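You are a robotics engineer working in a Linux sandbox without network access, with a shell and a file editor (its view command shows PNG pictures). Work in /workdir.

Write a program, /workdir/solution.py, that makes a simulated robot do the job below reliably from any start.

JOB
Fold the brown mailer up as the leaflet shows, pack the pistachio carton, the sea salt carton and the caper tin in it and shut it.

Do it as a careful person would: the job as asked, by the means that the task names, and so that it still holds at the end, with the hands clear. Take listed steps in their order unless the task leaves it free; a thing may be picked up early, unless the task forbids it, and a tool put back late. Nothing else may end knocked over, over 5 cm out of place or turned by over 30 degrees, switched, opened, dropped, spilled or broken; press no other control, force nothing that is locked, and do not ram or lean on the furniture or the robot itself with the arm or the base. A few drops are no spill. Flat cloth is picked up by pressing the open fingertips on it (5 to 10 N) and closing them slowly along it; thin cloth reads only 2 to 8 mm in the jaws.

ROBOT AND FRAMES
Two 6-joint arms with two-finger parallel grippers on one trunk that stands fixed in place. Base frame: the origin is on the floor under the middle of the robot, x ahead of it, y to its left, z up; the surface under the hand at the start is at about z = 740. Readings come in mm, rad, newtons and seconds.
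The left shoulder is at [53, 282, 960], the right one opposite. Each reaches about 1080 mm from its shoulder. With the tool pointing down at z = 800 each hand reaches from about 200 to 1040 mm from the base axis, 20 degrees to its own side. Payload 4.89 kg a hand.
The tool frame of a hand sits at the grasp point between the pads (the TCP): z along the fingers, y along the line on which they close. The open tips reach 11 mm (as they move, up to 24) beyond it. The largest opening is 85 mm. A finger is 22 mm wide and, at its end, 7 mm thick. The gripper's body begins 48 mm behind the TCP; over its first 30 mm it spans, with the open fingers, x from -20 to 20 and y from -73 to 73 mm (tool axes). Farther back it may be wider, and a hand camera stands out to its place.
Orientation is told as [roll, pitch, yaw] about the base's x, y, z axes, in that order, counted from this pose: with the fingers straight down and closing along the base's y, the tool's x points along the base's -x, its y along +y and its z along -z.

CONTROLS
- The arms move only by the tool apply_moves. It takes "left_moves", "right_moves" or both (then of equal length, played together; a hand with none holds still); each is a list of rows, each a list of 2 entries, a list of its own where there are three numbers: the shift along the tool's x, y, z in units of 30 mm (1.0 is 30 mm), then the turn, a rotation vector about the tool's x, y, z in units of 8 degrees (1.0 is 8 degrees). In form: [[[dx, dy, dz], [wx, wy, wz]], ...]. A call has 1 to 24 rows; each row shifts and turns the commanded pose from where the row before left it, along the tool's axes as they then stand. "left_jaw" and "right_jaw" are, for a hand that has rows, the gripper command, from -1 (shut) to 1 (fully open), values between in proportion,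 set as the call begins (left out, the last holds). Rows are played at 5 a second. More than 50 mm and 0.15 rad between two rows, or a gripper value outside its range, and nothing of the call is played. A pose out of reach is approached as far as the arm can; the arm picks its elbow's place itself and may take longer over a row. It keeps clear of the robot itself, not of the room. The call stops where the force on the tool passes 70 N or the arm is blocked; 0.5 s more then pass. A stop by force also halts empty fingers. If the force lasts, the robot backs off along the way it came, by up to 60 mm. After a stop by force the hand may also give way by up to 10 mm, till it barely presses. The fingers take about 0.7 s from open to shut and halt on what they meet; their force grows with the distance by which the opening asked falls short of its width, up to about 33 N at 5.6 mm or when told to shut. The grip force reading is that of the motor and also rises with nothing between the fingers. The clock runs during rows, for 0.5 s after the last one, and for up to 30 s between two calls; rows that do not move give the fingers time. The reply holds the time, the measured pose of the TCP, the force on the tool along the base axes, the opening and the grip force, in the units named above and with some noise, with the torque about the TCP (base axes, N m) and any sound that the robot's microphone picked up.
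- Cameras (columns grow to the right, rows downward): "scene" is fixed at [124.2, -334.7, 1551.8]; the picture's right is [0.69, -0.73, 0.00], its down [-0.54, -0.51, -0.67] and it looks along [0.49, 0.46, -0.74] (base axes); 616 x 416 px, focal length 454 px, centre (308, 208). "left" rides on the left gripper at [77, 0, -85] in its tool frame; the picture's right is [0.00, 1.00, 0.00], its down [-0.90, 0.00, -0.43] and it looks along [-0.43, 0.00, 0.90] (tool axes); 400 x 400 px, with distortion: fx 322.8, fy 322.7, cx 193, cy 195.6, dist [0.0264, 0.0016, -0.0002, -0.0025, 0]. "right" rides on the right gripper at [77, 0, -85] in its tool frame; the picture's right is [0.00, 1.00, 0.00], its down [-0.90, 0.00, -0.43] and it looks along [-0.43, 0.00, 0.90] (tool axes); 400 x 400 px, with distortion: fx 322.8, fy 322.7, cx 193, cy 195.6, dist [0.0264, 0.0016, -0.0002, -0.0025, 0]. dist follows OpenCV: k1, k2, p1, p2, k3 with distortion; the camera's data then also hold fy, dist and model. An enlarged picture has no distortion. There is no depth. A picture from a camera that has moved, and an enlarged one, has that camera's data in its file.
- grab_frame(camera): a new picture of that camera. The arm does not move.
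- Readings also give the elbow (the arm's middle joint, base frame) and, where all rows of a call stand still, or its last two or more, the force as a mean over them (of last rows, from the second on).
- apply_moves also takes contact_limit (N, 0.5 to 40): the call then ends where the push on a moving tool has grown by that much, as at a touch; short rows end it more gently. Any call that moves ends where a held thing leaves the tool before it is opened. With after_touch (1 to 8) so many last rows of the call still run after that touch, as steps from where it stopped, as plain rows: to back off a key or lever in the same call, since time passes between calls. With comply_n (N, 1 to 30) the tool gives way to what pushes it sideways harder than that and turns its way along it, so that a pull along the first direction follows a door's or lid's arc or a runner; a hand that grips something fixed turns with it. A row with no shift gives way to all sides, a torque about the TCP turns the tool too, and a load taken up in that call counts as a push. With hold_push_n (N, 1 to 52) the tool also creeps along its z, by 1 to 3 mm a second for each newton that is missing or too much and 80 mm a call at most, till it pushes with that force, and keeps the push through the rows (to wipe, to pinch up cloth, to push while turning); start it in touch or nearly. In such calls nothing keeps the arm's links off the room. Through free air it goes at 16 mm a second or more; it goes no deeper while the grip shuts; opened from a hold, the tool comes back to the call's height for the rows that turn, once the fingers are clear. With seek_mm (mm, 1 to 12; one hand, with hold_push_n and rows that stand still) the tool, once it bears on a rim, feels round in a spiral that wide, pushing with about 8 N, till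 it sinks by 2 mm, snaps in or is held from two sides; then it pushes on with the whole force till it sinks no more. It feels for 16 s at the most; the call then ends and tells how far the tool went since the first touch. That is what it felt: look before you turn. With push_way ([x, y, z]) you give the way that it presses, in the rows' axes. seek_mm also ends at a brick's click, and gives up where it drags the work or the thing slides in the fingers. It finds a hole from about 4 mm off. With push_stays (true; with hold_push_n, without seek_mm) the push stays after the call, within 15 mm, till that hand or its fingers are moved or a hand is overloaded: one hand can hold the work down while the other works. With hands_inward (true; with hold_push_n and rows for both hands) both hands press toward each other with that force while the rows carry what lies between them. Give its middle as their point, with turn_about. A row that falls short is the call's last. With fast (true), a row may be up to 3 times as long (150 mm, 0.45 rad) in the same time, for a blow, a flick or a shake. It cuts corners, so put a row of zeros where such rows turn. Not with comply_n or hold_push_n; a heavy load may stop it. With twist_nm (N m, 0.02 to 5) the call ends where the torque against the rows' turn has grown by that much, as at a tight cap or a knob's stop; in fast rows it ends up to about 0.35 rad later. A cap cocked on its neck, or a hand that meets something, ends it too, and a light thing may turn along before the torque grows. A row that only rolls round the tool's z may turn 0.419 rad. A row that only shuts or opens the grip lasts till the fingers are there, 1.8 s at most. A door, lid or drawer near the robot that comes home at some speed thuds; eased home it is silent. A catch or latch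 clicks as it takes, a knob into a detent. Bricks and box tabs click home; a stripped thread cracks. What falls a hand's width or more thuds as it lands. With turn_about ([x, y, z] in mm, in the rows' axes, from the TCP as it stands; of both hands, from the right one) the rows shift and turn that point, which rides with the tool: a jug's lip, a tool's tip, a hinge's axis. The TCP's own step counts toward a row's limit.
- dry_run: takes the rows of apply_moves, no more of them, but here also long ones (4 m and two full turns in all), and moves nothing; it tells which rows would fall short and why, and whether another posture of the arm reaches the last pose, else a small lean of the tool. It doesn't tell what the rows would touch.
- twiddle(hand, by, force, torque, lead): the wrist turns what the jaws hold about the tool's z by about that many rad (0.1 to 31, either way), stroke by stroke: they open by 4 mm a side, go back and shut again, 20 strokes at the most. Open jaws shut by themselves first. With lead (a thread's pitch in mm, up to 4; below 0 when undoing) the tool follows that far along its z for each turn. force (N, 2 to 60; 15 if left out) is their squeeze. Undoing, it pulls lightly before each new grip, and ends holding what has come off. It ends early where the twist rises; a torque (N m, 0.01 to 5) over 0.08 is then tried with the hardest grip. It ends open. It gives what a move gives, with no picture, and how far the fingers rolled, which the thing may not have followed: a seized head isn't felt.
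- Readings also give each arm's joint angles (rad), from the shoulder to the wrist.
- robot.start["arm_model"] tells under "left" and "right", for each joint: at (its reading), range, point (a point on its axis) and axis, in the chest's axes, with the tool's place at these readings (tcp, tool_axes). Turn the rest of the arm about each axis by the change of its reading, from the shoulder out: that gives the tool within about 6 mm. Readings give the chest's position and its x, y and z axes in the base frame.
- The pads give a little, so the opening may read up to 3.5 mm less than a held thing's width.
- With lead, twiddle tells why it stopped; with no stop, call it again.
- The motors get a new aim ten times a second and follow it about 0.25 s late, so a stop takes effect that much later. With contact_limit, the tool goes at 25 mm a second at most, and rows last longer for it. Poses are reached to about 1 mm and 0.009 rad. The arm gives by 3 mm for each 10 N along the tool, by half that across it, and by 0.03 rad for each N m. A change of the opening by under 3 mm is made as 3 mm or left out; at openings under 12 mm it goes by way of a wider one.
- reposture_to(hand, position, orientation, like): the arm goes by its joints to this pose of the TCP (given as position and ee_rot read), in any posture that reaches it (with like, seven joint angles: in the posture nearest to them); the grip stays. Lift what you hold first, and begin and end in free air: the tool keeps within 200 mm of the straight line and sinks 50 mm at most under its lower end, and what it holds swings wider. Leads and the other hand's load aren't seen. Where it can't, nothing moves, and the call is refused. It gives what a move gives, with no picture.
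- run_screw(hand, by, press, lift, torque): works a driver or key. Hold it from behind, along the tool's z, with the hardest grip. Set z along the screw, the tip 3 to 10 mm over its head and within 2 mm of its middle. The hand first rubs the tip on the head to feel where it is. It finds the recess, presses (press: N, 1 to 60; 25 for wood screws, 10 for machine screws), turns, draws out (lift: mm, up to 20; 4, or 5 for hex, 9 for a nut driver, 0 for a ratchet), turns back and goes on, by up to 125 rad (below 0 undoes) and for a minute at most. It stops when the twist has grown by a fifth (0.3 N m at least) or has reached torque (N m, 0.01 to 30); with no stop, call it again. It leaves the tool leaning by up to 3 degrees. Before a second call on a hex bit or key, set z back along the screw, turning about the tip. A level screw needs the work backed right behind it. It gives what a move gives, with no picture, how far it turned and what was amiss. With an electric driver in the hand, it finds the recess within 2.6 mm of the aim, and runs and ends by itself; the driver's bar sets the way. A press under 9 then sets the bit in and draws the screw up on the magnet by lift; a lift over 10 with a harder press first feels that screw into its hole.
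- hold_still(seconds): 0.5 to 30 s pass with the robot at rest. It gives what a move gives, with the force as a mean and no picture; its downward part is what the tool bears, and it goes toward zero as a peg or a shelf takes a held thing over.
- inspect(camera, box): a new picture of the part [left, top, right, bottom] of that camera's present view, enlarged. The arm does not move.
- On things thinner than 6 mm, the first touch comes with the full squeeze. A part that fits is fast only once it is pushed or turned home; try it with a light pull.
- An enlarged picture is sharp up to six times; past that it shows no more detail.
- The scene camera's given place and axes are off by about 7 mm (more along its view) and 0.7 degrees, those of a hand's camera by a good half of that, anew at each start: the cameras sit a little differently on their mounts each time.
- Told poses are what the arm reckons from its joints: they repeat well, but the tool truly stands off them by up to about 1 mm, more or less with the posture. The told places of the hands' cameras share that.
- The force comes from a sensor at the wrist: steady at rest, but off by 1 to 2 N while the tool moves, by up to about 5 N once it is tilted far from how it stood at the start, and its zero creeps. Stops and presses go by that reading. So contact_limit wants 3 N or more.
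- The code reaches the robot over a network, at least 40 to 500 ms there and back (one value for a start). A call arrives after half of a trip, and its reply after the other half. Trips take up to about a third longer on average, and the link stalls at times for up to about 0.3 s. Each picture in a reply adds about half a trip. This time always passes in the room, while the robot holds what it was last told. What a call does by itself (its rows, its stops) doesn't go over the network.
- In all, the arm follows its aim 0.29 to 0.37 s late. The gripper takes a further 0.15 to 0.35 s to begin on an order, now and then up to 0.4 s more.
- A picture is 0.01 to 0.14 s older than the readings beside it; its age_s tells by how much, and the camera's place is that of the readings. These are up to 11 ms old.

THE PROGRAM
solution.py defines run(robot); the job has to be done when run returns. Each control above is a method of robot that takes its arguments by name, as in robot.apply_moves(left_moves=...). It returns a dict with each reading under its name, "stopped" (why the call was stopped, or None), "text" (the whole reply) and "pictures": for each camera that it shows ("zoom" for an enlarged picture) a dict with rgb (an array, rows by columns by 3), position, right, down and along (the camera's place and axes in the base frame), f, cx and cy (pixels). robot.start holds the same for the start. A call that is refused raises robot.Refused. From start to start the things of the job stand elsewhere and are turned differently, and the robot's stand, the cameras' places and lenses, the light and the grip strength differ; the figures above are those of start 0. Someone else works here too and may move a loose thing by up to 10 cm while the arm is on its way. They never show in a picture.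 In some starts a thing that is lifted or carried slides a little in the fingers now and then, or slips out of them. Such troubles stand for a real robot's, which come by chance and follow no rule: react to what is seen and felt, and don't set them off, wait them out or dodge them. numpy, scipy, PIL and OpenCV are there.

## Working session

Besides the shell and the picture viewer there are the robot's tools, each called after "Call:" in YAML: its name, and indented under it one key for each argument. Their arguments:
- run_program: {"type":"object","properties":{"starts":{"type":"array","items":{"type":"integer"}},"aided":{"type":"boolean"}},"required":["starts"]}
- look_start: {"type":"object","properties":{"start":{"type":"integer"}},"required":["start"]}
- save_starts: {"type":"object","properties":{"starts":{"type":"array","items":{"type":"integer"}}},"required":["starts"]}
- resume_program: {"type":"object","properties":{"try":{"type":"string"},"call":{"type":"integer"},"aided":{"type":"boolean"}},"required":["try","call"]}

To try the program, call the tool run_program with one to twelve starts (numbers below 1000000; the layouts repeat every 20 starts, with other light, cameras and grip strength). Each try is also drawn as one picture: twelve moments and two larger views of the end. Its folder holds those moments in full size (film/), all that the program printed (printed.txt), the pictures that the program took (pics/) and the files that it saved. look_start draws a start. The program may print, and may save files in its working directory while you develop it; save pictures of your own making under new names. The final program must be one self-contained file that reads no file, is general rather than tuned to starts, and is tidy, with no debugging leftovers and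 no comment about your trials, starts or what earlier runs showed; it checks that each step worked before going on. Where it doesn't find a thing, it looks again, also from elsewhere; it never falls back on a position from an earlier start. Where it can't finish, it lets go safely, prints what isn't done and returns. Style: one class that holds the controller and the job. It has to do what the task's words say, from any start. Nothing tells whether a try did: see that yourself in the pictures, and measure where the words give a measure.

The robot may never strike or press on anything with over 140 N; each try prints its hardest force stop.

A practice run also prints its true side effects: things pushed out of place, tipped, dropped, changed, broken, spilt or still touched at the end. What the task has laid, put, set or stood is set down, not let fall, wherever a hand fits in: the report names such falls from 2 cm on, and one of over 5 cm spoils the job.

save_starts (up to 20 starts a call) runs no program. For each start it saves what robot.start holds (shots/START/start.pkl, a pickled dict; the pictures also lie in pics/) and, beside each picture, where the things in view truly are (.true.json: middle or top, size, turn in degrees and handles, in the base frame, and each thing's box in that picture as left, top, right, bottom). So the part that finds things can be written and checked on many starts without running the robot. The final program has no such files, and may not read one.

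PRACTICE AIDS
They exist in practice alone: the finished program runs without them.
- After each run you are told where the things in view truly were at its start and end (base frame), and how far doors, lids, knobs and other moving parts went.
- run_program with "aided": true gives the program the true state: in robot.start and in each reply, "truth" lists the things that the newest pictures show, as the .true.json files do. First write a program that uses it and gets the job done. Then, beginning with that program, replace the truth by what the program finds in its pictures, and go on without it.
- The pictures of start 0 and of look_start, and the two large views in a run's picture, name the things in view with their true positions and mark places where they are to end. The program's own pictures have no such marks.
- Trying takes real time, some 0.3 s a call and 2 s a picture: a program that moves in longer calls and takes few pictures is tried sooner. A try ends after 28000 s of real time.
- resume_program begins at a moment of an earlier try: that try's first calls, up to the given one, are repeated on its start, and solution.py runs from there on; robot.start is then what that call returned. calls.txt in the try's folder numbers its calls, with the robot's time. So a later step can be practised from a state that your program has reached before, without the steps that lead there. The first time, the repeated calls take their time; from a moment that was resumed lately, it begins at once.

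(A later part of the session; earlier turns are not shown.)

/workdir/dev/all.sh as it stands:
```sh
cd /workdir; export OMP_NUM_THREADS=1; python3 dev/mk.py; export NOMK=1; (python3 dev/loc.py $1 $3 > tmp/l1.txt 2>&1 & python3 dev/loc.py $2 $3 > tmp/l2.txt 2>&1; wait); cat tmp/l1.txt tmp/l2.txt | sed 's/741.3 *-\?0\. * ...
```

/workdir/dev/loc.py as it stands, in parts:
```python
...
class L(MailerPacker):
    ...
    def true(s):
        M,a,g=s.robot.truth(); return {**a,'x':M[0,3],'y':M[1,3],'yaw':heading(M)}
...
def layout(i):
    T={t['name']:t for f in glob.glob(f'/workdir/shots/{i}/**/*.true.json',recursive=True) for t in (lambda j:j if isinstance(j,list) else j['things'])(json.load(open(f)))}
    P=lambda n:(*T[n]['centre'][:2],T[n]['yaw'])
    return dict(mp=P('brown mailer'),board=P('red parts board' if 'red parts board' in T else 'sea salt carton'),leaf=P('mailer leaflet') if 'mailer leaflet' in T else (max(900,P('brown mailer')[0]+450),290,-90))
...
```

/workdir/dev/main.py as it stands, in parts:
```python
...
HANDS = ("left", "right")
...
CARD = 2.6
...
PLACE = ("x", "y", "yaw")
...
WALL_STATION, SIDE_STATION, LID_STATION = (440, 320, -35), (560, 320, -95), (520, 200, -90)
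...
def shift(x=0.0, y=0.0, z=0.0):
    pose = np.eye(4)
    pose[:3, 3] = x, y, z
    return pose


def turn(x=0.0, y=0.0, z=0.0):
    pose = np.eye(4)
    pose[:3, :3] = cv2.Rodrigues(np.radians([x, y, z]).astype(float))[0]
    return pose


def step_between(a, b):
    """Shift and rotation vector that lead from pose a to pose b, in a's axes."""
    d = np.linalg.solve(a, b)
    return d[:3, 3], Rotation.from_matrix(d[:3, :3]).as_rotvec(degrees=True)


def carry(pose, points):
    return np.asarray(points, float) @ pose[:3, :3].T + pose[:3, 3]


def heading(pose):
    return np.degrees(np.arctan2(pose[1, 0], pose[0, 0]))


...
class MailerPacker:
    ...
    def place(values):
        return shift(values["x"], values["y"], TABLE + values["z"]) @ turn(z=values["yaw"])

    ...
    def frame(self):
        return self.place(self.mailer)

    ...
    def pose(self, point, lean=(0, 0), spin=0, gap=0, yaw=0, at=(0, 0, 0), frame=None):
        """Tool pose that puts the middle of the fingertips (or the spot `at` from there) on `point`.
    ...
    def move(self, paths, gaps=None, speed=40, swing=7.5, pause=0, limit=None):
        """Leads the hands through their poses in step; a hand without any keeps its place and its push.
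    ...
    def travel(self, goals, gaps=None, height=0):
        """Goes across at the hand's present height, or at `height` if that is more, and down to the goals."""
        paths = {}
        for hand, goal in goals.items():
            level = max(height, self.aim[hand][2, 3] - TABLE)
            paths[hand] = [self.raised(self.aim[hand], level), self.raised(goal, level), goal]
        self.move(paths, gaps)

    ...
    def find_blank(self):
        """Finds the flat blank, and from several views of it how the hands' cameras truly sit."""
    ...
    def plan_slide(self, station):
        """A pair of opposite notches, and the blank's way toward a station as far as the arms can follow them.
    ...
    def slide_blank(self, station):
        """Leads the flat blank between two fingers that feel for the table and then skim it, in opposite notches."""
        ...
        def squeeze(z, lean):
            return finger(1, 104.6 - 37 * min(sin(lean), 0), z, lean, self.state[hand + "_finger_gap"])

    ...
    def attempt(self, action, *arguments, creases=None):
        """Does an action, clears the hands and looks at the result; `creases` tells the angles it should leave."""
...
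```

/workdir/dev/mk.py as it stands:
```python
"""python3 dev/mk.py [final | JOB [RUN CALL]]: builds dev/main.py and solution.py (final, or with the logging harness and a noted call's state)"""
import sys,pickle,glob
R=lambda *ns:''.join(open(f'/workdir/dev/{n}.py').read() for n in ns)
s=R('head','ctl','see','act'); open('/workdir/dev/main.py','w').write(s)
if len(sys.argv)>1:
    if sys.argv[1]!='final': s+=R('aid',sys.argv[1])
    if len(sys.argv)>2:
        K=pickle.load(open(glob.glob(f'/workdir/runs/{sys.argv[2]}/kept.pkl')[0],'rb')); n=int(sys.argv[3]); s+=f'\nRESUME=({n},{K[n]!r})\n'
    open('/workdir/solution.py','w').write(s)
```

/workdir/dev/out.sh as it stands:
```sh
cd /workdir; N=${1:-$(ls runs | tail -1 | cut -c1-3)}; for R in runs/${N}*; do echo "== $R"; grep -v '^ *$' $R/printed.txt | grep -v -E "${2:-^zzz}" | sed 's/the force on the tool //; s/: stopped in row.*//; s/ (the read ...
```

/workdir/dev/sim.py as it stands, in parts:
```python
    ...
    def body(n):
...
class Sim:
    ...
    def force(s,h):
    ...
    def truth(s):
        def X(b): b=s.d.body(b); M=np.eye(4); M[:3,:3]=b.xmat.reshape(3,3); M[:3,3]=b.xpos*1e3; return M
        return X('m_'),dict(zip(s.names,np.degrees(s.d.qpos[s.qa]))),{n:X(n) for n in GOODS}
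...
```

Call:
run_program:
  starts: [18]

```text
start 18: the program crashed; ended at 22 s after 255 calls; force stops 0; side effects: none; picture: runs/029_start18/film.png
truly, at the start (base frame, mm): brown mailer middle [423.0, 251.0, 741.0], turned -136.0 degrees; pistachio carton middle [422.0, -182.0, 759.0], turned 22.0 degrees; brown mailer inside top [426.0, 248.0, 743.0], turned -136.0 degrees; sea salt carton middle [388.0, -110.0, 758.0], turned 25.0 degrees; caper tin middle [352.0, -33.0, 758.0], turned 25.0 degrees; mailer leaflet middle [858.0, 270.0, 873.0], turned -98.0 degrees; brown mailer left inner wall middle [577.0, 397.0, 741.0], turned to 0.0 degrees (shut 90.0, open 0.0); brown mailer left wall top middle [550.0, 371.0, 741.0], turned to 0.0 degrees (shut 90.0, open 0.0); brown mailer left back ear middle [583.0, 269.0, 741.0], turned to 0.0 degrees (shut 90.0, open 0.0); brown mailer left outer wall middle [523.0, 345.0, 741.0], turned to 0.0 degrees (shut 90.0, open 0.0); brown mailer left lid wing middle [643.0, 190.0, 741.0], turned to 0.0 degrees (shut 90.0, open 0.0); brown mailer right lid wing middle [473.0, 28.0, 741.0], turned to 0.0 degrees (shut 90.0, open 0.0); brown mailer tuck flap middle [621.0, 43.0, 741.0], turned to -0.0 degrees (shut 90.0, open 0.0); red parts board middle [388.0, -110.0, 744.0], turned 25.0 degrees; brown mailer lid middle [557.0, 110.0, 741.0], turned to 0.0 degrees (shut 90.0, open 0.0); brown mailer left front ear middle [450.0, 409.0, 741.0], turned to -0.0 degrees (shut 90.0, open 0.0)
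truly, at the end (base frame, mm): brown mailer middle [423.0, 251.0, 741.0], turned -136.0 degrees; pistachio carton middle [422.0, -182.0, 759.0], turned 22.0 degrees; brown mailer inside top [426.0, 248.0, 743.0], turned -136.0 degrees; sea salt carton middle [388.0, -110.0, 758.0], turned 25.0 degrees; caper tin middle [352.0, -33.0, 758.0], turned 25.0 degrees; brown mailer left front ear middle [450.0, 409.0, 741.0], turned to -0.0 degrees (shut 90.0, open 0.0); brown mailer back wall middle [491.0, 180.0, 741.0], turned to -0.0 degrees (shut 90.0, open 0.0); brown mailer right back ear middle [396.0, 92.0, 741.0], turned to 0.0 degrees (shut 90.0, open 0.0); brown mailer lid middle [557.0, 110.0, 741.0], turned to 0.0 degrees (shut 90.0, open 0.0); brown mailer left wall top middle [550.0, 371.0, 741.0], turned to 0.0 degrees (shut 90.0, open 0.0); brown mailer left outer wall middle [523.0, 345.0, 741.0], turned to 0.0 degrees (shut 90.0, open 0.0); brown mailer left inner wall middle [577.0, 397.0, 741.0], turned to 0.0 degrees (shut 90.0, open 0.0); brown mailer right lid wing middle [473.0, 28.0, 741.0], turned to 0.0 degrees (shut 90.0, open 0.0); brown mailer right outer wall middle [323.0, 156.0, 741.0], turned to 0.0 degrees (shut 90.0, open 0.0); brown mailer front wall middle [356.0, 322.0, 741.0], turned to 0.0 degrees (shut 90.0, open 0.0); brown mailer left back ear middle [583.0, 269.0, 741.0], turned to 0.0 degrees (shut 90.0, open 0.0)
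truly, parts that move: brown mailer left inner wall turns from 90 (shut) to 0 (open) degrees: 0 at the start, 0 to 0 on the way, 0 at the end; brown mailer left wall top turns from 90 (shut) to 0 (open) degrees: 0 at the start, 0 to 0 on the way, 0 at the end; brown mailer left back ear turns from 90 (shut) to 0 (open) degrees: 0 at the start, 0 to 0 on the way, 0 at the end; brown mailer left outer wall turns from 90 (shut) to 0 (open) degrees: 0 at the start, 0 to 0 on the way, 0 at the end; brown mailer left lid wing turns from 90 (shut) to 0 (open) degrees: 0 at the start, 0 to 0 on the way, 0 at the end; brown mailer right lid wing turns from 90 (shut) to 0 (open) degrees: 0 at the start, 0 to 0 on the way, 0 at the end; brown mailer tuck flap turns from 90 (shut) to 0 (open) degrees: -0 at the start, -0 to -0 on the way, -0 at the end; brown mailer lid turns from 90 (shut) to 0 (open) degrees: 0 at the start, 0 to 0 on the way, 0 at the end
0  [160,-65]>440,320,-35
1  [160,65]>382,288,-113 [160,-65]>382,243,-68 [160,-65]>440,320,-35 r:he shoulder)
2  [160,-65]>440,320,-35
3  [160,-65]>440,320,-35
4  [-160,65]>492,261,55 [-160,-65]>441,237,10 [-160,-65]>441,208,-15 [160,-65]>440,320,-35 r:he other arm l:he other arm r:he shoulder)
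5  [160,-65]>440,320,-35
6  [160,-65]>382,273,-68 [160,-65]>440,320,-35
7  [160,-65]>440,320,-35
8  [160,-65]>440,320,-35
9  [160,-65]>440,320,-35 l:robot's body
10  [160,-65]>440,320,-35
11  [160,-65]>440,320,-35
12  [160,-65]>440,320,-35
13  [-160,-65]>441,208,-14 [160,-65]>440,320,-35 r:he other arm l:he other arm r:he shoulder)
14  [160,-65]>440,320,-35 l:robot's body
15  [160,-65]>440,320,-35
16  [160,-65]>440,320,-35
17  [160,-65]>382,303,-68 [160,-65]>440,320,-35
18  [160,65]>382,287,-112 [160,-65]>382,242,-67 [160,-65]>440,320,-35
19  [160,-65]>440,320,-35
20  the blank is out of reach l:robot's body r:robot's body
21  [87,252]>382,288,-113 [160,-65]>382,243,-68 [160,-65]>440,320,-35 l:robot's body
22  [-160,-65]>441,237,10 [-160,-65]>441,208,-15 [160,-65]>440,320,-35 r:he other arm l:he other arm r:he shoulder)
23  [160,-65]>440,320,-35
24  [160,-65]>440,320,-35
25  [160,65]>382,287,-112 [160,-65]>382,242,-67 [160,-65]>440,320,-35
Traceback (most recent call last):
  File "solution.py", line 1109, in run
    p.dump(); print(' '*3000)
    ~~~~~~^^
  File "solution.py", line 1077, in dump
    KEPT[s.robot.n]=pickle.dumps({k:v for k,v in s.__dict__.items() if k not in('robot','state','parts')}); pickle.dump(KEPT,open('kept.pkl','wb'))
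                    ~~~~~~~~~~~~^^^^^^^^^^^^^^^^^^^^^^^^^^^^^^^^^^^^^^^^^^^^^^^^^^^^^^^^^^^^^^^^^^^^^^^^^^
AttributeError: Can't get local object 'job.<locals>.rr'
```

```bash
cd /workdir && grep -v '^ *$' runs/029*/printed.txt | cut -c1-220;  time sh dev/all.sh 11,18 4,16 pack_pist | cut -c1-200 | grep -v -E "vision off|^raise|^fold_ears"
```

```text
0  [160,-65]>440,320,-35
1  [160,65]>382,288,-113 [160,-65]>382,243,-68 [160,-65]>440,320,-35 r:he shoulder)
2  [160,-65]>440,320,-35
3  [160,-65]>440,320,-35
4  [-160,65]>492,261,55 [-160,-65]>441,237,10 [-160,-65]>441,208,-15 [160,-65]>440,320,-35 r:he other arm l:he other arm r:he shoulder)
5  [160,-65]>440,320,-35
6  [160,-65]>382,273,-68 [160,-65]>440,320,-35
7  [160,-65]>440,320,-35
8  [160,-65]>440,320,-35
9  [160,-65]>440,320,-35 l:robot's body
10  [160,-65]>440,320,-35
11  [160,-65]>440,320,-35
12  [160,-65]>440,320,-35
13  [-160,-65]>441,208,-14 [160,-65]>440,320,-35 r:he other arm l:he other arm r:he shoulder)
14  [160,-65]>440,320,-35 l:robot's body
15  [160,-65]>440,320,-35
16  [160,-65]>440,320,-35
17  [160,-65]>382,303,-68 [160,-65]>440,320,-35
18  [160,65]>382,287,-112 [160,-65]>382,242,-67 [160,-65]>440,320,-35
19  [160,-65]>440,320,-35
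20  the blank is out of reach l:robot's body r:robot's body
21  [87,252]>382,288,-113 [160,-65]>382,243,-68 [160,-65]>440,320,-35 l:robot's body
22  [-160,-65]>441,237,10 [-160,-65]>441,208,-15 [160,-65]>440,320,-35 r:he other arm l:he other arm r:he shoulder)
23  [160,-65]>440,320,-35
24  [160,-65]>440,320,-35
25  [160,65]>382,287,-112 [160,-65]>382,242,-67 [160,-65]>440,320,-35
Traceback (most recent call last):
  File "solution.py", line 1109, in run
    p.dump(); print(' '*3000)
    ~~~~~~^^
  File "solution.py", line 1077, in dump
    KEPT[s.robot.n]=pickle.dumps({k:v for k,v in s.__dict__.items() if k not in('robot','state','parts')}); pickle.dump(KEPT,open('kept.pkl','wb'))
                    ~~~~~~~~~~~~^^^^^^^^^^^^^^^^^^^^^^^^^^^^^^^^^^^^^^^^^^^^^^^^^^^^^^^^^^^^^^^^^^^^^^^^^^
AttributeError: Can't get local object 'job.<locals>.rr'
== layout 11
slide_blank t=49 #13 M=[438.8 320.6   -36.9]  Fmax [11, 10]  
fold_front_wall t=116 #30 M=[441.7 324.5   -36.8] fw=93(152) Fmax [54, 21] LR=21[cam/block@25] 
fold_back_wall t=194 #51 M=[445.  320.8   -36.4] bw=93(151) Fmax [22, 36]  
slide_box t=212 #59 M=[559.8 320.3   -94.9]  Fmax [0, 6]  
Broke off fold ears: force on left
roll_side_righ t=414 #133 M=[559.  323.4   -94.9] fw=91(152) bw=91(151) row=90(91) rwt=90(105) riw=90(120) Fmax [45, 42] lcard=5[cam/left_inner_wall@131] rcard=2[block/lid@130] l.link>front_wall:4 l.l
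roll_side_left t=462 #150 M=[558.3 319.3   -95.2] low=90(91) lwt=90(105) liw=90(119) Fmax [42, 45] lcard=2[block/tuck_flap@137] r.link>front_wall:1
slide_box t=479 #158 M=[520.6 199.9   -89.9]  Fmax [0, 12]  
== layout 18
slide_blank t=36 #13 M=[ 391.8  285.     -114.4]  Fmax [10, 10] llim=11[j3@10] 
slide_blank t=66 #23 M=[317.9 271.7   -90.3]  Fmax [17, 22] rbody=33[linkb/beam@19] 
slide_blank t=103 #33 M=[439.5 321.5   -37.1]  Fmax [10, 9] rbody=29[linkb/beam@28] 
fold_front_wall t=170 #50 M=[442.2 325.1   -37.1] fw=93(152) Fmax [54, 20] LR=21[cam/block@45] 
fold_back_wall t=248 #71 M=[444.5 321.7   -36.6] bw=93(151) Fmax [22, 33]  
slide_box t=266 #79 M=[560.6 320.2   -95. ]  Fmax [0, 14]  
roll_side_righ t=449 #146 M=[562.  325.5   -95.5] fw=89(152) row=85(91) rwt=91(105) riw=95(120) Fmax [44, 39] lcard=6[cam/left_inner_wall@135] rcard=2[block/tuck_flap@143] l.link>front_wall:7 l.link>l
roll_side_left t=497 #163 M=[561.3 322.3   -95.7] fw=85(152) bw=85(151) low=90(91) lwt=92(105) liw=93(120) rbe=99(164) rfe=99(164) Fmax [40, 45] lcard=4[block/left_lid_wing@150] r.link>front_wall:1
slide_box t=514 #171 M=[520.4 201.9   -90. ] lbe=86(164) lfe=86(163) rbe=94(164) rfe=94(164) Fmax [0, 8]  
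== layout 4
slide_blank t=50 #14 M=[489.2 262.6    55.6]  Fmax [8, 9]  
slide_blank t=80 #24 M=[444.8 236.6    11. ]  Fmax [10, 9]  
slide_blank t=106 #34 M=[434.3 215.    -11.6]  Fmax [10, 10] rbody=41[linkb/beam@31] 
slide_blank t=135 #44 M=[441.9 318.1   -34.1]  Fmax [9, 10]  
fold_front_wall t=201 #61 M=[444.7 322.8   -34. ] fw=92(152) Fmax [56, 19] LR=21[cam/block@56] 
fold_back_wall t=280 #82 M=[447.  319.    -33.4] bw=93(151) Fmax [22, 34] rIK=-12[@62] rlim=-48[j3@65] 
slide_box t=298 #90 M=[559.7 320.    -94.9]  Fmax [0, 13]  
roll_side_righ t=515 #167 M=[558.8 324.7   -94.9] bw=91(151) row=90(91) rwt=90(105) riw=90(119) Fmax [44, 42] lcard=5[cam/left_inner_wall@154] rcard=3[block/lid@154] l.link>front_wall:6 l.link>lid:0
roll_side_left t=562 #184 M=[558.1 321.2   -94.5] fw=85(152) bw=85(151) low=90(92) lwt=92(105) liw=93(119) Fmax [40, 46] lcard=3[block/tuck_flap@171] r.link>front_wall:1
slide_box t=580 #192 M=[520.4 194.    -89.6] lbe=-46(163) lfe=-46(164) low=86(93) liw=95(119) Fmax [0, 7]  
== layout 16
slide_blank t=49 #13 M=[452.6 322.5   -40.4]  Fmax [11, 12]  
fold_front_wall t=115 #30 M=[456.2 326.2   -40.2] fw=93(152) Fmax [55, 19] LR=21[cam/block@25] 
fold_back_wall t=193 #51 M=[458.9 322.    -39.7] bw=93(151) Fmax [21, 35]  
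slide_box t=211 #59 M=[560.  320.9   -94.9]  Fmax [0, 13]  
roll_side_righ t=394 #126 M=[560.  323.7   -94.8] fw=91(152) bw=91(151) row=90(91) rwt=90(105) riw=90(120) Fmax [44, 42] lcard=5[cam/left_inner_wall@124] rcard=3[block/lid@113] l.link>lid:1 l.link>fro
roll_side_left t=446 #145 M=[559.5 320.2   -95.2] low=90(91) lwt=90(105) liw=90(119) Fmax [55, 54] lcard=2[block/lid@142] r.link>tuck_flap:0 r.link>front_wall:8
slide_box t=463 #153 M=[519.7 199.8   -90. ]  Fmax [0, 4]  
real	1m36.127s
user	3m6.448s
sys	0m0.293s
```

```bash
cd /workdir && grep -h -B1 -A2 "Broke" tmp/l1.txt | cut -c1-250; cat > tmp/s2.py <<'EOF'
import sys; sys.path.insert(0,'/workdir/dev')
from loc import *
r=Sim(**{**layout(18),'mp':(391.8,285,-114.4)}); p=L(r); p.mailer.update(p.true()); p.glance=lambda:None
st=dict(zip(PLACE,WALL_STATION),z=0.)
n,way=p.plan_slide(st); print(n)
arms=r.arms
def a():
    arms()
    M=r.truth()[0]; P=[carry(np.linalg.inv(M),r.d.body(h).xpos*1e3) for h in HANDS]
    if P[0][2]<26: print(r.st['calls'],M[:3,3],round(heading(M)),*P,r.force('left'),r.force('right'),[k for k in r.touch]); r.touch={}
r.arms=a
p.slide_blank(st)
EOF
python3 tmp/s2.py | tr -s ' ' | cut -c1-220 | awk 'NR%2==0'
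```

```text
      vision off: rfe-5
Broke off fold ears: force on left
fold_ears_left t=265 #76   Fmax [134, 46]  
      vision off: rfe-6
5 [391.8 285. 741.3] -114 [-173. 81.8 25.8] [177.4 -78.7 26.2] [0. 0. 0.] [0. 0. 0.] []
5 [391.8 285. 741.3] -114 [-172.8 81.8 22.6] [177.1 -78.6 22.6] [-0.7 -0.3 9.6] [ 0.5 -0.1 9. ] ['l.pad>table', 'r.pad>table']
5 [391.8 285. 741.3] -114 [-172.8 81.8 22.6] [177.1 -78.6 22.6] [-0.7 -0.3 9.7] [ 0.5 -0.1 9.1] ['l.pad>table', 'r.pad>table']
6 [391.8 285. 741.3] -114 [-168.6 77.4 22.9] [173. -74.4 23. ] [0. 0. 0.] [0. 0. 0.] []
6 [391.2 285.1 741.3] -114 [-168.5 76.5 23. ] [171.8 -75.8 23.1] [ 0.2 -0.1 0.1] [0. 0. 0.] ['l.tip>L_outer_wall']
6 [389.8 285.7 741.3] -114 [-168.1 76.5 22.7] [171.7 -76.9 23.1] [ 0.1 -0. -0. ] [0. 0. 0.] ['l.tip>L_outer_wall', 'r.tip>R_front_ear']
6 [388.5 286.5 741.3] -114 [-167.5 76.5 22.7] [171.7 -78.5 22.8] [ 0.2 -0. -0.1] [0. 0. 0.] ['l.pad>table', 'l.tip>L_outer_wall']
6 [387.4 287.4 741.3] -114 [-167.3 76.6 22.8] [171.8 -79.4 22.7] [ 0.2 -0. 0. ] [-0. -0.1 -0. ] ['l.tip>L_outer_wall', 'r.tip>R_front_ear']
6 [386. 288. 741.3] -113 [-166.9 76.6 22.8] [171.8 -80.5 22.7] [ 0.1 -0. -0.1] [-0. -0.2 -0. ] ['l.tip>L_outer_wall', 'r.tip>R_front_ear']
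6 [381.9 285.3 741.3] -107 [-166.3 76.6 22.7] [177.2 -70.2 23. ] [0. 0. 0.] [-1.4 0.9 3.6] ['r.tip>R_outer_wall']
6 [377.3 283.4 741.3] -101 [-164.8 76.6 23.6] [181.8 -66.1 24.8] [3.5 3.5 3.4] [-25.5 19. 6. ] ['l.tip>L_back_ear', 'l.tip>L_outer_wall', 'r.tip>R_outer_wall', 'r.pad>R_outer_wall']
6 [362.3 282.5 741.3] -98 [-164.9 76.9 23.8] [195.4 -28.5 25.1] [3.5 6.6 4.5] [-5.7 3.3 10.2] ['l.tip>L_back_ear', 'l.tip>L_outer_wall', 'r.pad>R_inner_wall']
6 [346.2 279.9 741.3] -94 [-164.5 76.8 24.2] [205.2 2.5 25.1] [ 4.5 13.1 5.7] [-5.6 2.5 9.5] ['l.tip>L_back_ear', 'l.tip>L_outer_wall', 'r.pad>R_inner_wall']
6 [329.6 276. 741.3] -91 [-163.9 76.6 24.9] [213.5 33.7 25.2] [ 4.3 21.6 5.9] [-6.3 1.8 10.1] ['l.pad>L_back_ear', 'l.tip>L_back_ear', 'l.tip>L_outer_wall', 'r.pad>R_inner_wall']
7 [323.8 274.6 741.4] -90 [-154.9 70.1 25.2] [219.8 51.2 25. ] [ 0.3 -5.4 8.3] [-0. 5.3 8.3] ['l.pad>L_outer_wall', 'r.pad>R_inner_wall', 'l.pad>L_back_ear']
```

```bash
cd /workdir && for r in 003 004 005 017 018 019_start3; do echo "== $r"; grep -v '^ *$' runs/${r}*/printed.txt | cut -c1-170 | head -12; done; grep -n "def slide" -A22 runs/017*/solution.py 2>/dev/null | head -40; ls runs/017*
```

```text
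== 003
1 t=1.9  |l [ 503.1  187.7 1130. ] e[ 0.4  0.7 -0.1] r[-0.1 -0.3 -0.2] F[-0.7  1.2  0.8] g85.0 |r [ 638.8 -267.8  995.4] e[0.  0.1 0. ] r[0. 0. 0.] F[-0.3 -0.3 -0.2] g85.
time_s: 1.9
left_position: [503.1, 187.7, 1130.0]
left_ee_rot: [-0.002, 0.442, -0.004]
left_wrist_force: [-0.7, 1.2, 0.8]
left_moment: [-0.13, -0.15, 0.09]
left_finger_gap: 85.0
left_grasp_force: 0.0
left_joint angles: [0.175, 0.229, 0.0, 1.297, 1.091, 1.497, 0.155]
left_elbow: [154.0, 396.0, 1373.9]
right_position: [638.8, -267.8, 995.4]
right_ee_rot: [0.0, 0.0, 0.0]
== 004
3 t=7.2  |l [257.3 252.  807.3] e[-0.2 -4.3 31.3] r[-0.   0.1  0. ] F[0.  1.2 0.4] g0.0 |r [426.1 114.6 779.1] e[-0.4 -0.8  0.3] r[0. 0. 0.] F[-0.1  0.5 -0.5] g0.0 M[406.
  STOP 4 stopped in row 12 (right hand): the force on the tool changed by as much as was asked; the commanded pose now lies on the row's line, as far along as the tool go
4 t=10.5 touch |r [426.4 114.8 765.8] e[0. 0. 0.] r[0. 0. 0.] F[0.2 1.  0.6] g0.0
time_s: 10.5
left_position: [257.3, 252.0, 807.3]
left_ee_rot: [0.0, 0.002, 0.007]
left_wrist_force: [0.2, 0.9, 0.3]
left_moment: [-0.13, 0.02, 0.01]
left_finger_gap: 0.0
left_grasp_force: 31.0
left_joint angles: [0.162, -0.234, 0.0, 2.777, 2.541, 1.571, 0.169]
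left_elbow: [-38.0, 429.0, 1373.2]
== 005
{'stopped': None, 'text': "left hand would fall short: row 1 (row 1: the arm would meet the robot's body; short by 33.0 mm and 0.0 rad; no clear posture reaches the last 
left hand would fall short: row 1 (row 1: the arm would meet the robot's body; short by 32.0 mm and 0.209 rad; no clear posture reaches the last pose from here; it does w
left hand would fall short: row 2 (row 2: the arm would meet the robot's body; short by 171.0 mm and 0.0 rad; no clear posture reaches the last pose from here)
left hand would fall short: row 2 (row 2: the arm would meet the robot's body; short by 88.0 mm and 0.0 rad; no clear posture reaches the last pose from here)
left hand would fall short: row 2 (row 2: the arm would meet the robot's body; short by 71.0 mm and 0.0 rad; no clear posture reaches the last pose from here)
hands right hand would fall short: row 1 (row 1: the arm would meet the other arm; short by 80.0 mm and 0.0 rad; no clear posture reaches the last pose from here; it does
hands30 every row is in reach
  STOP 11 stopped in row 8 (left hand): the force on the tool passed its limit at 78 N (the readings are from after the stop) (hand on the other arm); the commanded pose 
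time_s: 10.1
left_position: [407.4, 242.3, 862.4]
left_ee_rot: [-0.082, 0.0, 0.009]
left_wrist_force: [0.0, 0.5, 0.3]
== 017
#4 t=11 slid M=477,335,742,-55,0 F -0,-0,-0 -1,-0,0
#7 t=20 pushed M=477,335,741,-55,0 F -4,-11,52 0,-10,6
#8 t=22 swapped M=478,335,741,-55,0 fw=6 F -2,-9,52 0,-7,-0
#9 t=26 pried M=478,336,742,-55,0 fw=23 F -2,-7,51 -1,-9,-1
#10 t=29 over M=478,336,741,-55,0 fw=137 lfe=-3 rfe=-3 F -2,-7,50 -0,-7,3
#12 t=62 front M=479,336,741,-55,0 fw=82 lfe=-1 rfe=-1 F -1,-6,51 -0,-1,0
#15 t=72 pushed F 0,5,2 -1,-10,27
#16 t=75 swapped bw=1 lid=2 F -1,5,-0 -0,-10,27
#17 t=78 pried M=478,336,742,-55,0 bw=4 lid=4 F -0,2,1 -0,-9,26
#19 t=85 over bw=39 fw=78 llw=-15 lid=143 rlw=-15 F -1,-9,27 -2,-7,24
#21 t=119 back M=478,336,741,-55,0 bw=30 fw=74 llw=-18 lid=94 rlw=-18 F 0,-1,1 -2,-5,25
#28 t=137 moved M=560,319,741,-95,0 bw=26 fw=82 lid=92 F 0,0,-0 -0,-1,-1
== 018
#0 t=78 start M=478,336,742,-55,0 bw=4 fw=82 lid=4 F -0,2,1 -0,-9,26
#1 t=79 13 bw=7 lid=7 tf=2 F 1,2,1 -1,-9,26
#2 t=80 19 bw=11 lid=10 F 1,1,0 -1,-8,26
#3 t=81 25 bw=15 lid=12 tf=4 F 2,-0,-0 -1,-10,27
#6 t=84 31 bw=20 F -0,-0,-1 -2,-9,26
#7 t=85 37 bw=26 lid=14 F -0,-0,1 -2,-9,26
#8 t=86 43 bw=32 F 1,-0,-0 -2,-9,26
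#11 t=88 49 bw=39 F 1,-0,0 -2,-9,26
#12 t=89 55 bw=45 F 1,-0,0 -1,-9,26
#15 t=91 60 bw=51 lid=12 F 0,-0,0 -2,-9,26
#16 t=92 70 bw=61 F 1,-0,1 -2,-8,25
#17 t=94 80 bw=72 F 0,0,1 -1,-9,26
== 019_start3
#2 t=5 down M=445,192,742,-99,0 F 0,-2,5 1,-0,6
#3 t=9 slid M=466,261,742,-77,0 F 0,0,0 3,-1,4
    0 [-60. -30.   0.] [ 0. -0. 40.] err [16.6 37.6  0. ] [  0.   -0.  -17.9]
#6 t=13 down F -1,-1,11 1,-3,11
#7 t=15 slid M=451,198,742,-96,0 F -5,1,10 -1,4,13
    1 [ 62.6 -35.7   0. ] [  0.   -0.  -22.1] err [-5.5  4.5  0. ] [ 0. -0.  3.]
#10 t=19 down M=450,197,742,-96,0 F -0,-1,3 -0,-0,3
#12 t=27 slid M=450,262,742,-69,0 F 0,-0,0 3,-2,6
    2 [-56.3 -31.6   0. ] [ 0. -0. 37.] err [ 7.9 24.1  0. ] [  0.   -0.  -10.3]
#15 t=30 down F -1,-2,4 0,-1,3
#16 t=33 slid M=453,197,741,-88,0 F -3,0,6 0,2,5
    3 [ 63.6 -28.8   0. ] [  0.   -0.  -29.7] err [-5.5  7.3  0. ] [ 0.  -0.  11.1]
166:    def slide(self, goal, spots):
167-        """Slides the mailer to `goal` under two fingers."""
168-        def poses(frame, z):
169-            return {hand: self.pose(carry(frame, (*spots[hand], z)), (0, 0), -90, frame=np.eye(4))
170-                    for hand in HANDS}
171-        self.travel(poses(self.frame, CARD + 5), dict.fromkeys(HANDS, 0))
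172-        self.move(poses(self.frame, CARD - 3), speed=5)
173-        d, w = step_between(self.frame, goal)
174-        way = [poses(self.frame @ shift(*d * s) @ turn(*w * s), CARD - 3) for s in np.linspace(0, 1, 9)[1:]]
175-        self.move({hand: [row[hand] for row in way] for hand in HANDS}, speed=25)
176-        self.frame = goal
177-        self.move(poses(goal, 25))
178-
179-    def pry(self, hand, frame, hinge, length, gap, spin, push, lean=38):
180-        """Gets both fingers under the flap that lies toward -Y of `frame`; returns the flap's angle.
181-
182-        One finger lifts the edge by friction, and the other, still on the table, takes it over.
183-        """
184-        half, edge = gap / 2 + 3, -hinge - length
185-
186-        def finger(which, y, z, roll, yaw):
187-            return self.pose((which * half, y, z), (roll, 0), spin, gap, yaw, (which * half, 11, 0), frame)
188-
calls.txt
film
film.png
pics
printed.txt
solution.py
```

```bash
cd /workdir && cat > dev/j7.py <<'EOF'
def job(p):
    p.find_blank(); st=dict(zip(PLACE,WALL_STATION),z=0.); home=dict(x=470,y=190,yaw=-85,z=0.)
    def friction(goal,newtons,speed,limit,spin):
        spots={'left':(-60,220),'right':(130,0)}
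        def poses(frames,z): return {h:np.squeeze([p.pose((*spots[h],z),spin={'left':-70,'right':50}[h]+spin,frame=f) for f in frames]) for h in HANDS}
        p.travel(poses([p.frame],CARD+4),dict.fromkeys(HANDS,0)); z=CARD-.38*newtons; p.move(poses([p.frame],z),speed=4)
        F=[p.force(h)[2] for h in HANDS]; t=p.state['time_s']
        d,w=step_between(p.frame,p.place(goal)); way=[p.frame@shift(*d*s)@turn(*w*s) for s in np.linspace(0,1,13)[1:]]
        r=p.move(poses(way,z),speed=speed,limit=limit); print('F',np.array(F),[p.force(h) for h in HANDS],r,round(p.state['time_s']-t)); p.mailer.update(goal)
    for k,(n,v,lim) in enumerate(((12,25,30),(25,25,35),(18,10,None),(18,20,None))):
        goal=(st,home)[k%2]; p.attempt(friction,goal,n,v,lim,0); print(n,v,lim,'err',np.array([p.mailer[a]-goal[a] for a in PLACE]))
    for goal in (st,home,st):
        p.attempt(p.slide_blank,goal); print('notch err',np.array([p.mailer[a]-goal[a] for a in PLACE]))
EOF
python3 dev/mk.py j7
```

```text
(no output)
```

Call:
run_program:
  starts: [16,3]
  aided: true

```text
start 16: the program ran to its end; ended at 221 s after 103 calls; force stops 0; side effects: none; picture: runs/030_start16/film.png
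truly, at the start (base frame, mm): brown mailer middle [429.0, 128.0, 741.0], turned -86.0 degrees; pistachio carton middle [285.0, -318.0, 759.0], turned -84.0 degrees; brown mailer inside top [433.0, 129.0, 743.0], turned -86.0 degrees; sea salt carton middle [364.0, -305.0, 758.0], turned -81.0 degrees; caper tin middle [448.0, -292.0, 758.0], turned -81.0 degrees; brown mailer back wall middle [527.0, 135.0, 741.0], turned to -0.0 degrees (shut 90.0, open 0.0); brown mailer lid middle [623.0, 142.0, 741.0], turned to 0.0 degrees (shut 90.0, open 0.0); brown mailer right back ear middle [535.0, 7.0, 741.0], turned to 0.0 degrees (shut 90.0, open 0.0); brown mailer right lid wing middle [632.0, 25.0, 741.0], turned to 0.0 degrees (shut 90.0, open 0.0); brown mailer right outer wall middle [439.0, -9.0, 741.0], turned to 0.0 degrees (shut 90.0, open 0.0); brown mailer left back ear middle [517.0, 263.0, 741.0], turned to 0.0 degrees (shut 90.0, open 0.0); brown mailer tuck flap middle [716.0, 148.0, 741.0], turned to -0.0 degrees (shut 90.0, open 0.0); brown mailer left lid wing middle [616.0, 259.0, 741.0], turned to 0.0 degrees (shut 90.0, open 0.0); brown mailer right wall top middle [441.0, -46.0, 741.0], turned to 0.0 degrees (shut 90.0, open 0.0); red parts board middle [364.0, -305.0, 744.0], turned -81.0 degrees; brown mailer right inner wall middle [444.0, -83.0, 741.0], turned to 0.0 degrees (shut 90.0, open 0.0)
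truly, at the end (base frame, mm): brown mailer middle [446.0, 320.0, 742.0], turned -37.0 degrees; pistachio carton middle [285.0, -318.0, 759.0], turned -84.0 degrees; brown mailer inside top [448.0, 324.0, 743.0], turned -37.0 degrees; sea salt carton middle [364.0, -305.0, 758.0], turned -81.0 degrees; caper tin middle [448.0, -292.0, 758.0], turned -81.0 degrees; brown mailer right front ear middle [490.0, 165.0, 742.0], turned to 0.1 degrees (shut 90.0, open 0.0); brown mailer left back ear middle [402.0, 475.0, 742.0], turned to 0.1 degrees (shut 90.0, open 0.0); brown mailer back wall middle [505.0, 398.0, 742.0], turned to -0.0 degrees (shut 90.0, open 0.0); brown mailer left lid wing middle [470.0, 547.0, 742.0], turned to 0.3 degrees (shut 90.0, open 0.0); brown mailer front wall middle [386.0, 242.0, 742.0], turned to 0.0 degrees (shut 90.0, open 0.0); brown mailer lid middle [563.0, 475.0, 741.0], turned to -0.0 degrees (shut 90.0, open 0.0); brown mailer right outer wall middle [555.0, 237.0, 742.0], turned to 0.0 degrees (shut 90.0, open 0.0); brown mailer left outer wall middle [336.0, 404.0, 742.0], turned to 0.1 degrees (shut 90.0, open 0.0); brown mailer right wall top middle [585.0, 215.0, 742.0], turned to 0.2 degrees (shut 90.0, open 0.0); brown mailer left wall top middle [306.0, 426.0, 742.0], turned to 0.0 degrees (shut 90.0, open 0.0); brown mailer right inner wall middle [614.0, 192.0, 742.0], turned to 0.0 degrees (shut 90.0, open 0.0)
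truly, parts that move: brown mailer back wall turns from 90 (shut) to 0 (open) degrees: -0 at the start, -0 to -0 on the way, -0 at the end; brown mailer lid turns from 90 (shut) to 0 (open) degrees: 0 at the start, 0 to 0 on the way, -0 at the end; brown mailer right back ear turns from 90 (shut) to 0 (open) degrees: 0 at the start, 0 to 0.1 on the way, 0.1 at the end; brown mailer right lid wing turns from 90 (shut) to 0 (open) degrees: 0 at the start, 0 to 0.1 on the way, 0.1 at the end; brown mailer right outer wall turns from 90 (shut) to 0 (open) degrees: 0 at the start, 0 to 0 on the way, 0 at the end; brown mailer left back ear turns from 90 (shut) to 0 (open) degrees: 0 at the start, 0 to 0.1 on the way, 0.1 at the end; brown mailer tuck flap turns from 90 (shut) to 0 (open) degrees: -0 at the start, -0 to 0.2 on the way, 0.1 at the end; brown mailer left lid wing turns from 90 (shut) to 0 (open) degrees: 0 at the start, 0 to 0.3 on the way, 0.3 at the end

start 3: the program ran to its end; ended at 215 s after 103 calls; force stops 0; side effects: none; picture: runs/030_start3/film.png
truly, at the start (base frame, mm): brown mailer middle [445.0, 192.0, 741.0], turned -99.0 degrees; pistachio carton middle [485.0, -274.0, 759.0], turned 69.0 degrees; brown mailer inside top [449.0, 192.0, 743.0], turned -99.0 degrees; sea salt carton middle [409.0, -250.0, 758.0], turned 72.0 degrees; caper tin middle [328.0, -224.0, 758.0], turned 72.0 degrees; brown mailer lid middle [637.0, 162.0, 741.0], turned to 0.0 degrees (shut 90.0, open 0.0); brown mailer left lid wing middle [656.0, 278.0, 741.0], turned to 0.0 degrees (shut 90.0, open 0.0); brown mailer tuck flap middle [729.0, 147.0, 741.0], turned to -0.0 degrees (shut 90.0, open 0.0); mailer leaflet middle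 [880.0, 220.0, 873.0], turned -95.0 degrees; brown mailer back wall middle [542.0, 177.0, 741.0], turned to -0.0 degrees (shut 90.0, open 0.0); brown mailer left back ear middle [561.0, 304.0, 741.0], turned to 0.0 degrees (shut 90.0, open 0.0); brown mailer right lid wing middle [619.0, 46.0, 741.0], turned to 0.0 degrees (shut 90.0, open 0.0); brown mailer right back ear middle [520.0, 50.0, 741.0], turned to 0.0 degrees (shut 90.0, open 0.0); brown mailer left outer wall middle [467.0, 328.0, 741.0], turned to 0.0 degrees (shut 90.0, open 0.0); brown mailer left wall top middle [473.0, 365.0, 741.0], turned to 0.0 degrees (shut 90.0, open 0.0); red parts board middle [409.0, -250.0, 744.0], turned 72.0 degrees
truly, at the end (base frame, mm): brown mailer middle [438.0, 319.0, 742.0], turned -35.0 degrees; brown mailer inside top [440.0, 323.0, 743.0], turned -35.0 degrees; sea salt carton middle [409.0, -250.0, 758.0], turned 72.0 degrees; caper tin middle [328.0, -224.0, 758.0], turned 72.0 degrees; brown mailer right front ear middle [488.0, 166.0, 742.0], turned to 0.0 degrees (shut 90.0, open 0.0); brown mailer left back ear middle [388.0, 473.0, 742.0], turned to 0.1 degrees (shut 90.0, open 0.0); brown mailer back wall middle [494.0, 400.0, 742.0], turned to -0.0 degrees (shut 90.0, open 0.0); brown mailer left lid wing middle [453.0, 547.0, 742.0], turned to 0.0 degrees (shut 90.0, open 0.0); brown mailer front wall middle [382.0, 239.0, 742.0], turned to 0.0 degrees (shut 90.0, open 0.0); brown mailer lid middle [549.0, 479.0, 742.0], turned to 0.0 degrees (shut 90.0, open 0.0); brown mailer right outer wall middle [550.0, 241.0, 742.0], turned to -0.0 degrees (shut 90.0, open 0.0); brown mailer right wall top middle [581.0, 219.0, 742.0], turned to 0.2 degrees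 (shut 90.0, open 0.0); brown mailer left outer wall middle [325.0, 398.0, 742.0], turned to 0.0 degrees (shut 90.0, open 0.0); brown mailer left wall top middle [294.0, 420.0, 742.0], turned to 0.0 degrees (shut 90.0, open 0.0); brown mailer right inner wall middle [611.0, 198.0, 742.0], turned to 0.0 degrees (shut 90.0, open 0.0); brown mailer tuck flap middle [602.0, 555.0, 742.0], turned to 0.0 degrees (shut 90.0, open 0.0)
truly, parts that move: brown mailer lid turns from 90 (shut) to 0 (open) degrees: 0 at the start, 0 to 0 on the way, 0 at the end; brown mailer left lid wing turns from 90 (shut) to 0 (open) degrees: 0 at the start, 0 to 0 on the way, 0 at the end; brown mailer tuck flap turns from 90 (shut) to 0 (open) degrees: -0 at the start, -0 to 0.1 on the way, 0 at the end; brown mailer back wall turns from 90 (shut) to 0 (open) degrees: -0 at the start, -0 to -0 on the way, -0 at the end; brown mailer left back ear turns from 90 (shut) to 0 (open) degrees: 0 at the start, 0 to 0.1 on the way, 0.1 at the end; brown mailer right lid wing turns from 90 (shut) to 0 (open) degrees: 0 at the start, 0 to 0.1 on the way, 0.1 at the end; brown mailer right back ear turns from 90 (shut) to 0 (open) degrees: 0 at the start, 0 to 0.1 on the way, 0.1 at the end; brown mailer left outer wall turns from 90 (shut) to 0 (open) degrees: 0 at the start, 0 to 0 on the way, 0 at the end
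```

```bash
cd /workdir && sh dev/out.sh 030 | sed 's/array//g'
```

```text
== runs/030_start16
#9 found M=429,128,-86;F [12. 12.7] [([ 4.2, 0.3, 12.9]), ([ 4.6, -1.4, 8.8])] False 15;#17 friction M=451,317,-41;12 25 30 err [11.7 -2.9 -5.5];F [22.8 19.5] [([-9.6, 1.5, 20.4]), ([-1. , 7.2, 19. ])] False 12;#25 friction M=477,205,-80;25 25 35 err [ 7.5 15.4 4.9];F [13.2 15.1] [([ 6.3, 3.1, 15.6]), ([ 4.3, -1. , 11.9])] False 9;#34 friction M=451,321,-40;18 10 None err [11.5 1.2 -4.6];F [17.7 12.5] [([-6.9, 5.2, 17.3]), ([-0.4, 4.4, 13.3])] False 6;#42 friction M=478,202,-80;18 20 None err [ 8. 12. 5.];#62 slide_blank M=445,320,-37;notch err [ 5.9 0.6 -2. ];#83 slide_blank M=467,193,-85;notch err [-2.4 2.4 -0.2];#103 slide_blank M=446,320,-37;notch err [ 6.1 0.5 -2.2];
== runs/030_start3
#9 found M=445,192,-99;F [10.9 11.3] [([ 2.4, 3.3, 11.5]), ([ 3.2, -1.3, 8.3])] False 15;#17 friction M=453,325,-43;12 25 30 err [12.5 4.1 -8.5];F [24. 16.5] [([-9.9, 3.4, 21.9]), ([-2.1, 7.6, 18.7])] False 12;#25 friction M=479,207,-80;25 25 35 err [ 8.5 16.6 4.4];F [15.8 14.9] [([ 4.9, 2.5, 15.9]), ([ 5.3, -2.2, 11.4])] False 9;#34 friction M=451,321,-40;18 10 None err [11.3 0.9 -5. ];F [17.6 12.3] [([-5.1, 2.5, 13.2]), ([-0.4, 4.6, 12.2])] False 6;#42 friction M=478,205,-80;18 20 None err [ 8.3 14.4 4.6];#62 slide_blank M=440,317,-34;notch err [-0.2 -3.3 0.5];#83 slide_blank M=469,192,-85;notch err [-1. 1.2 -0. ];#103 slide_blank M=438,319,-35;notch err [-2.3 -0.7 -0.2];
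```

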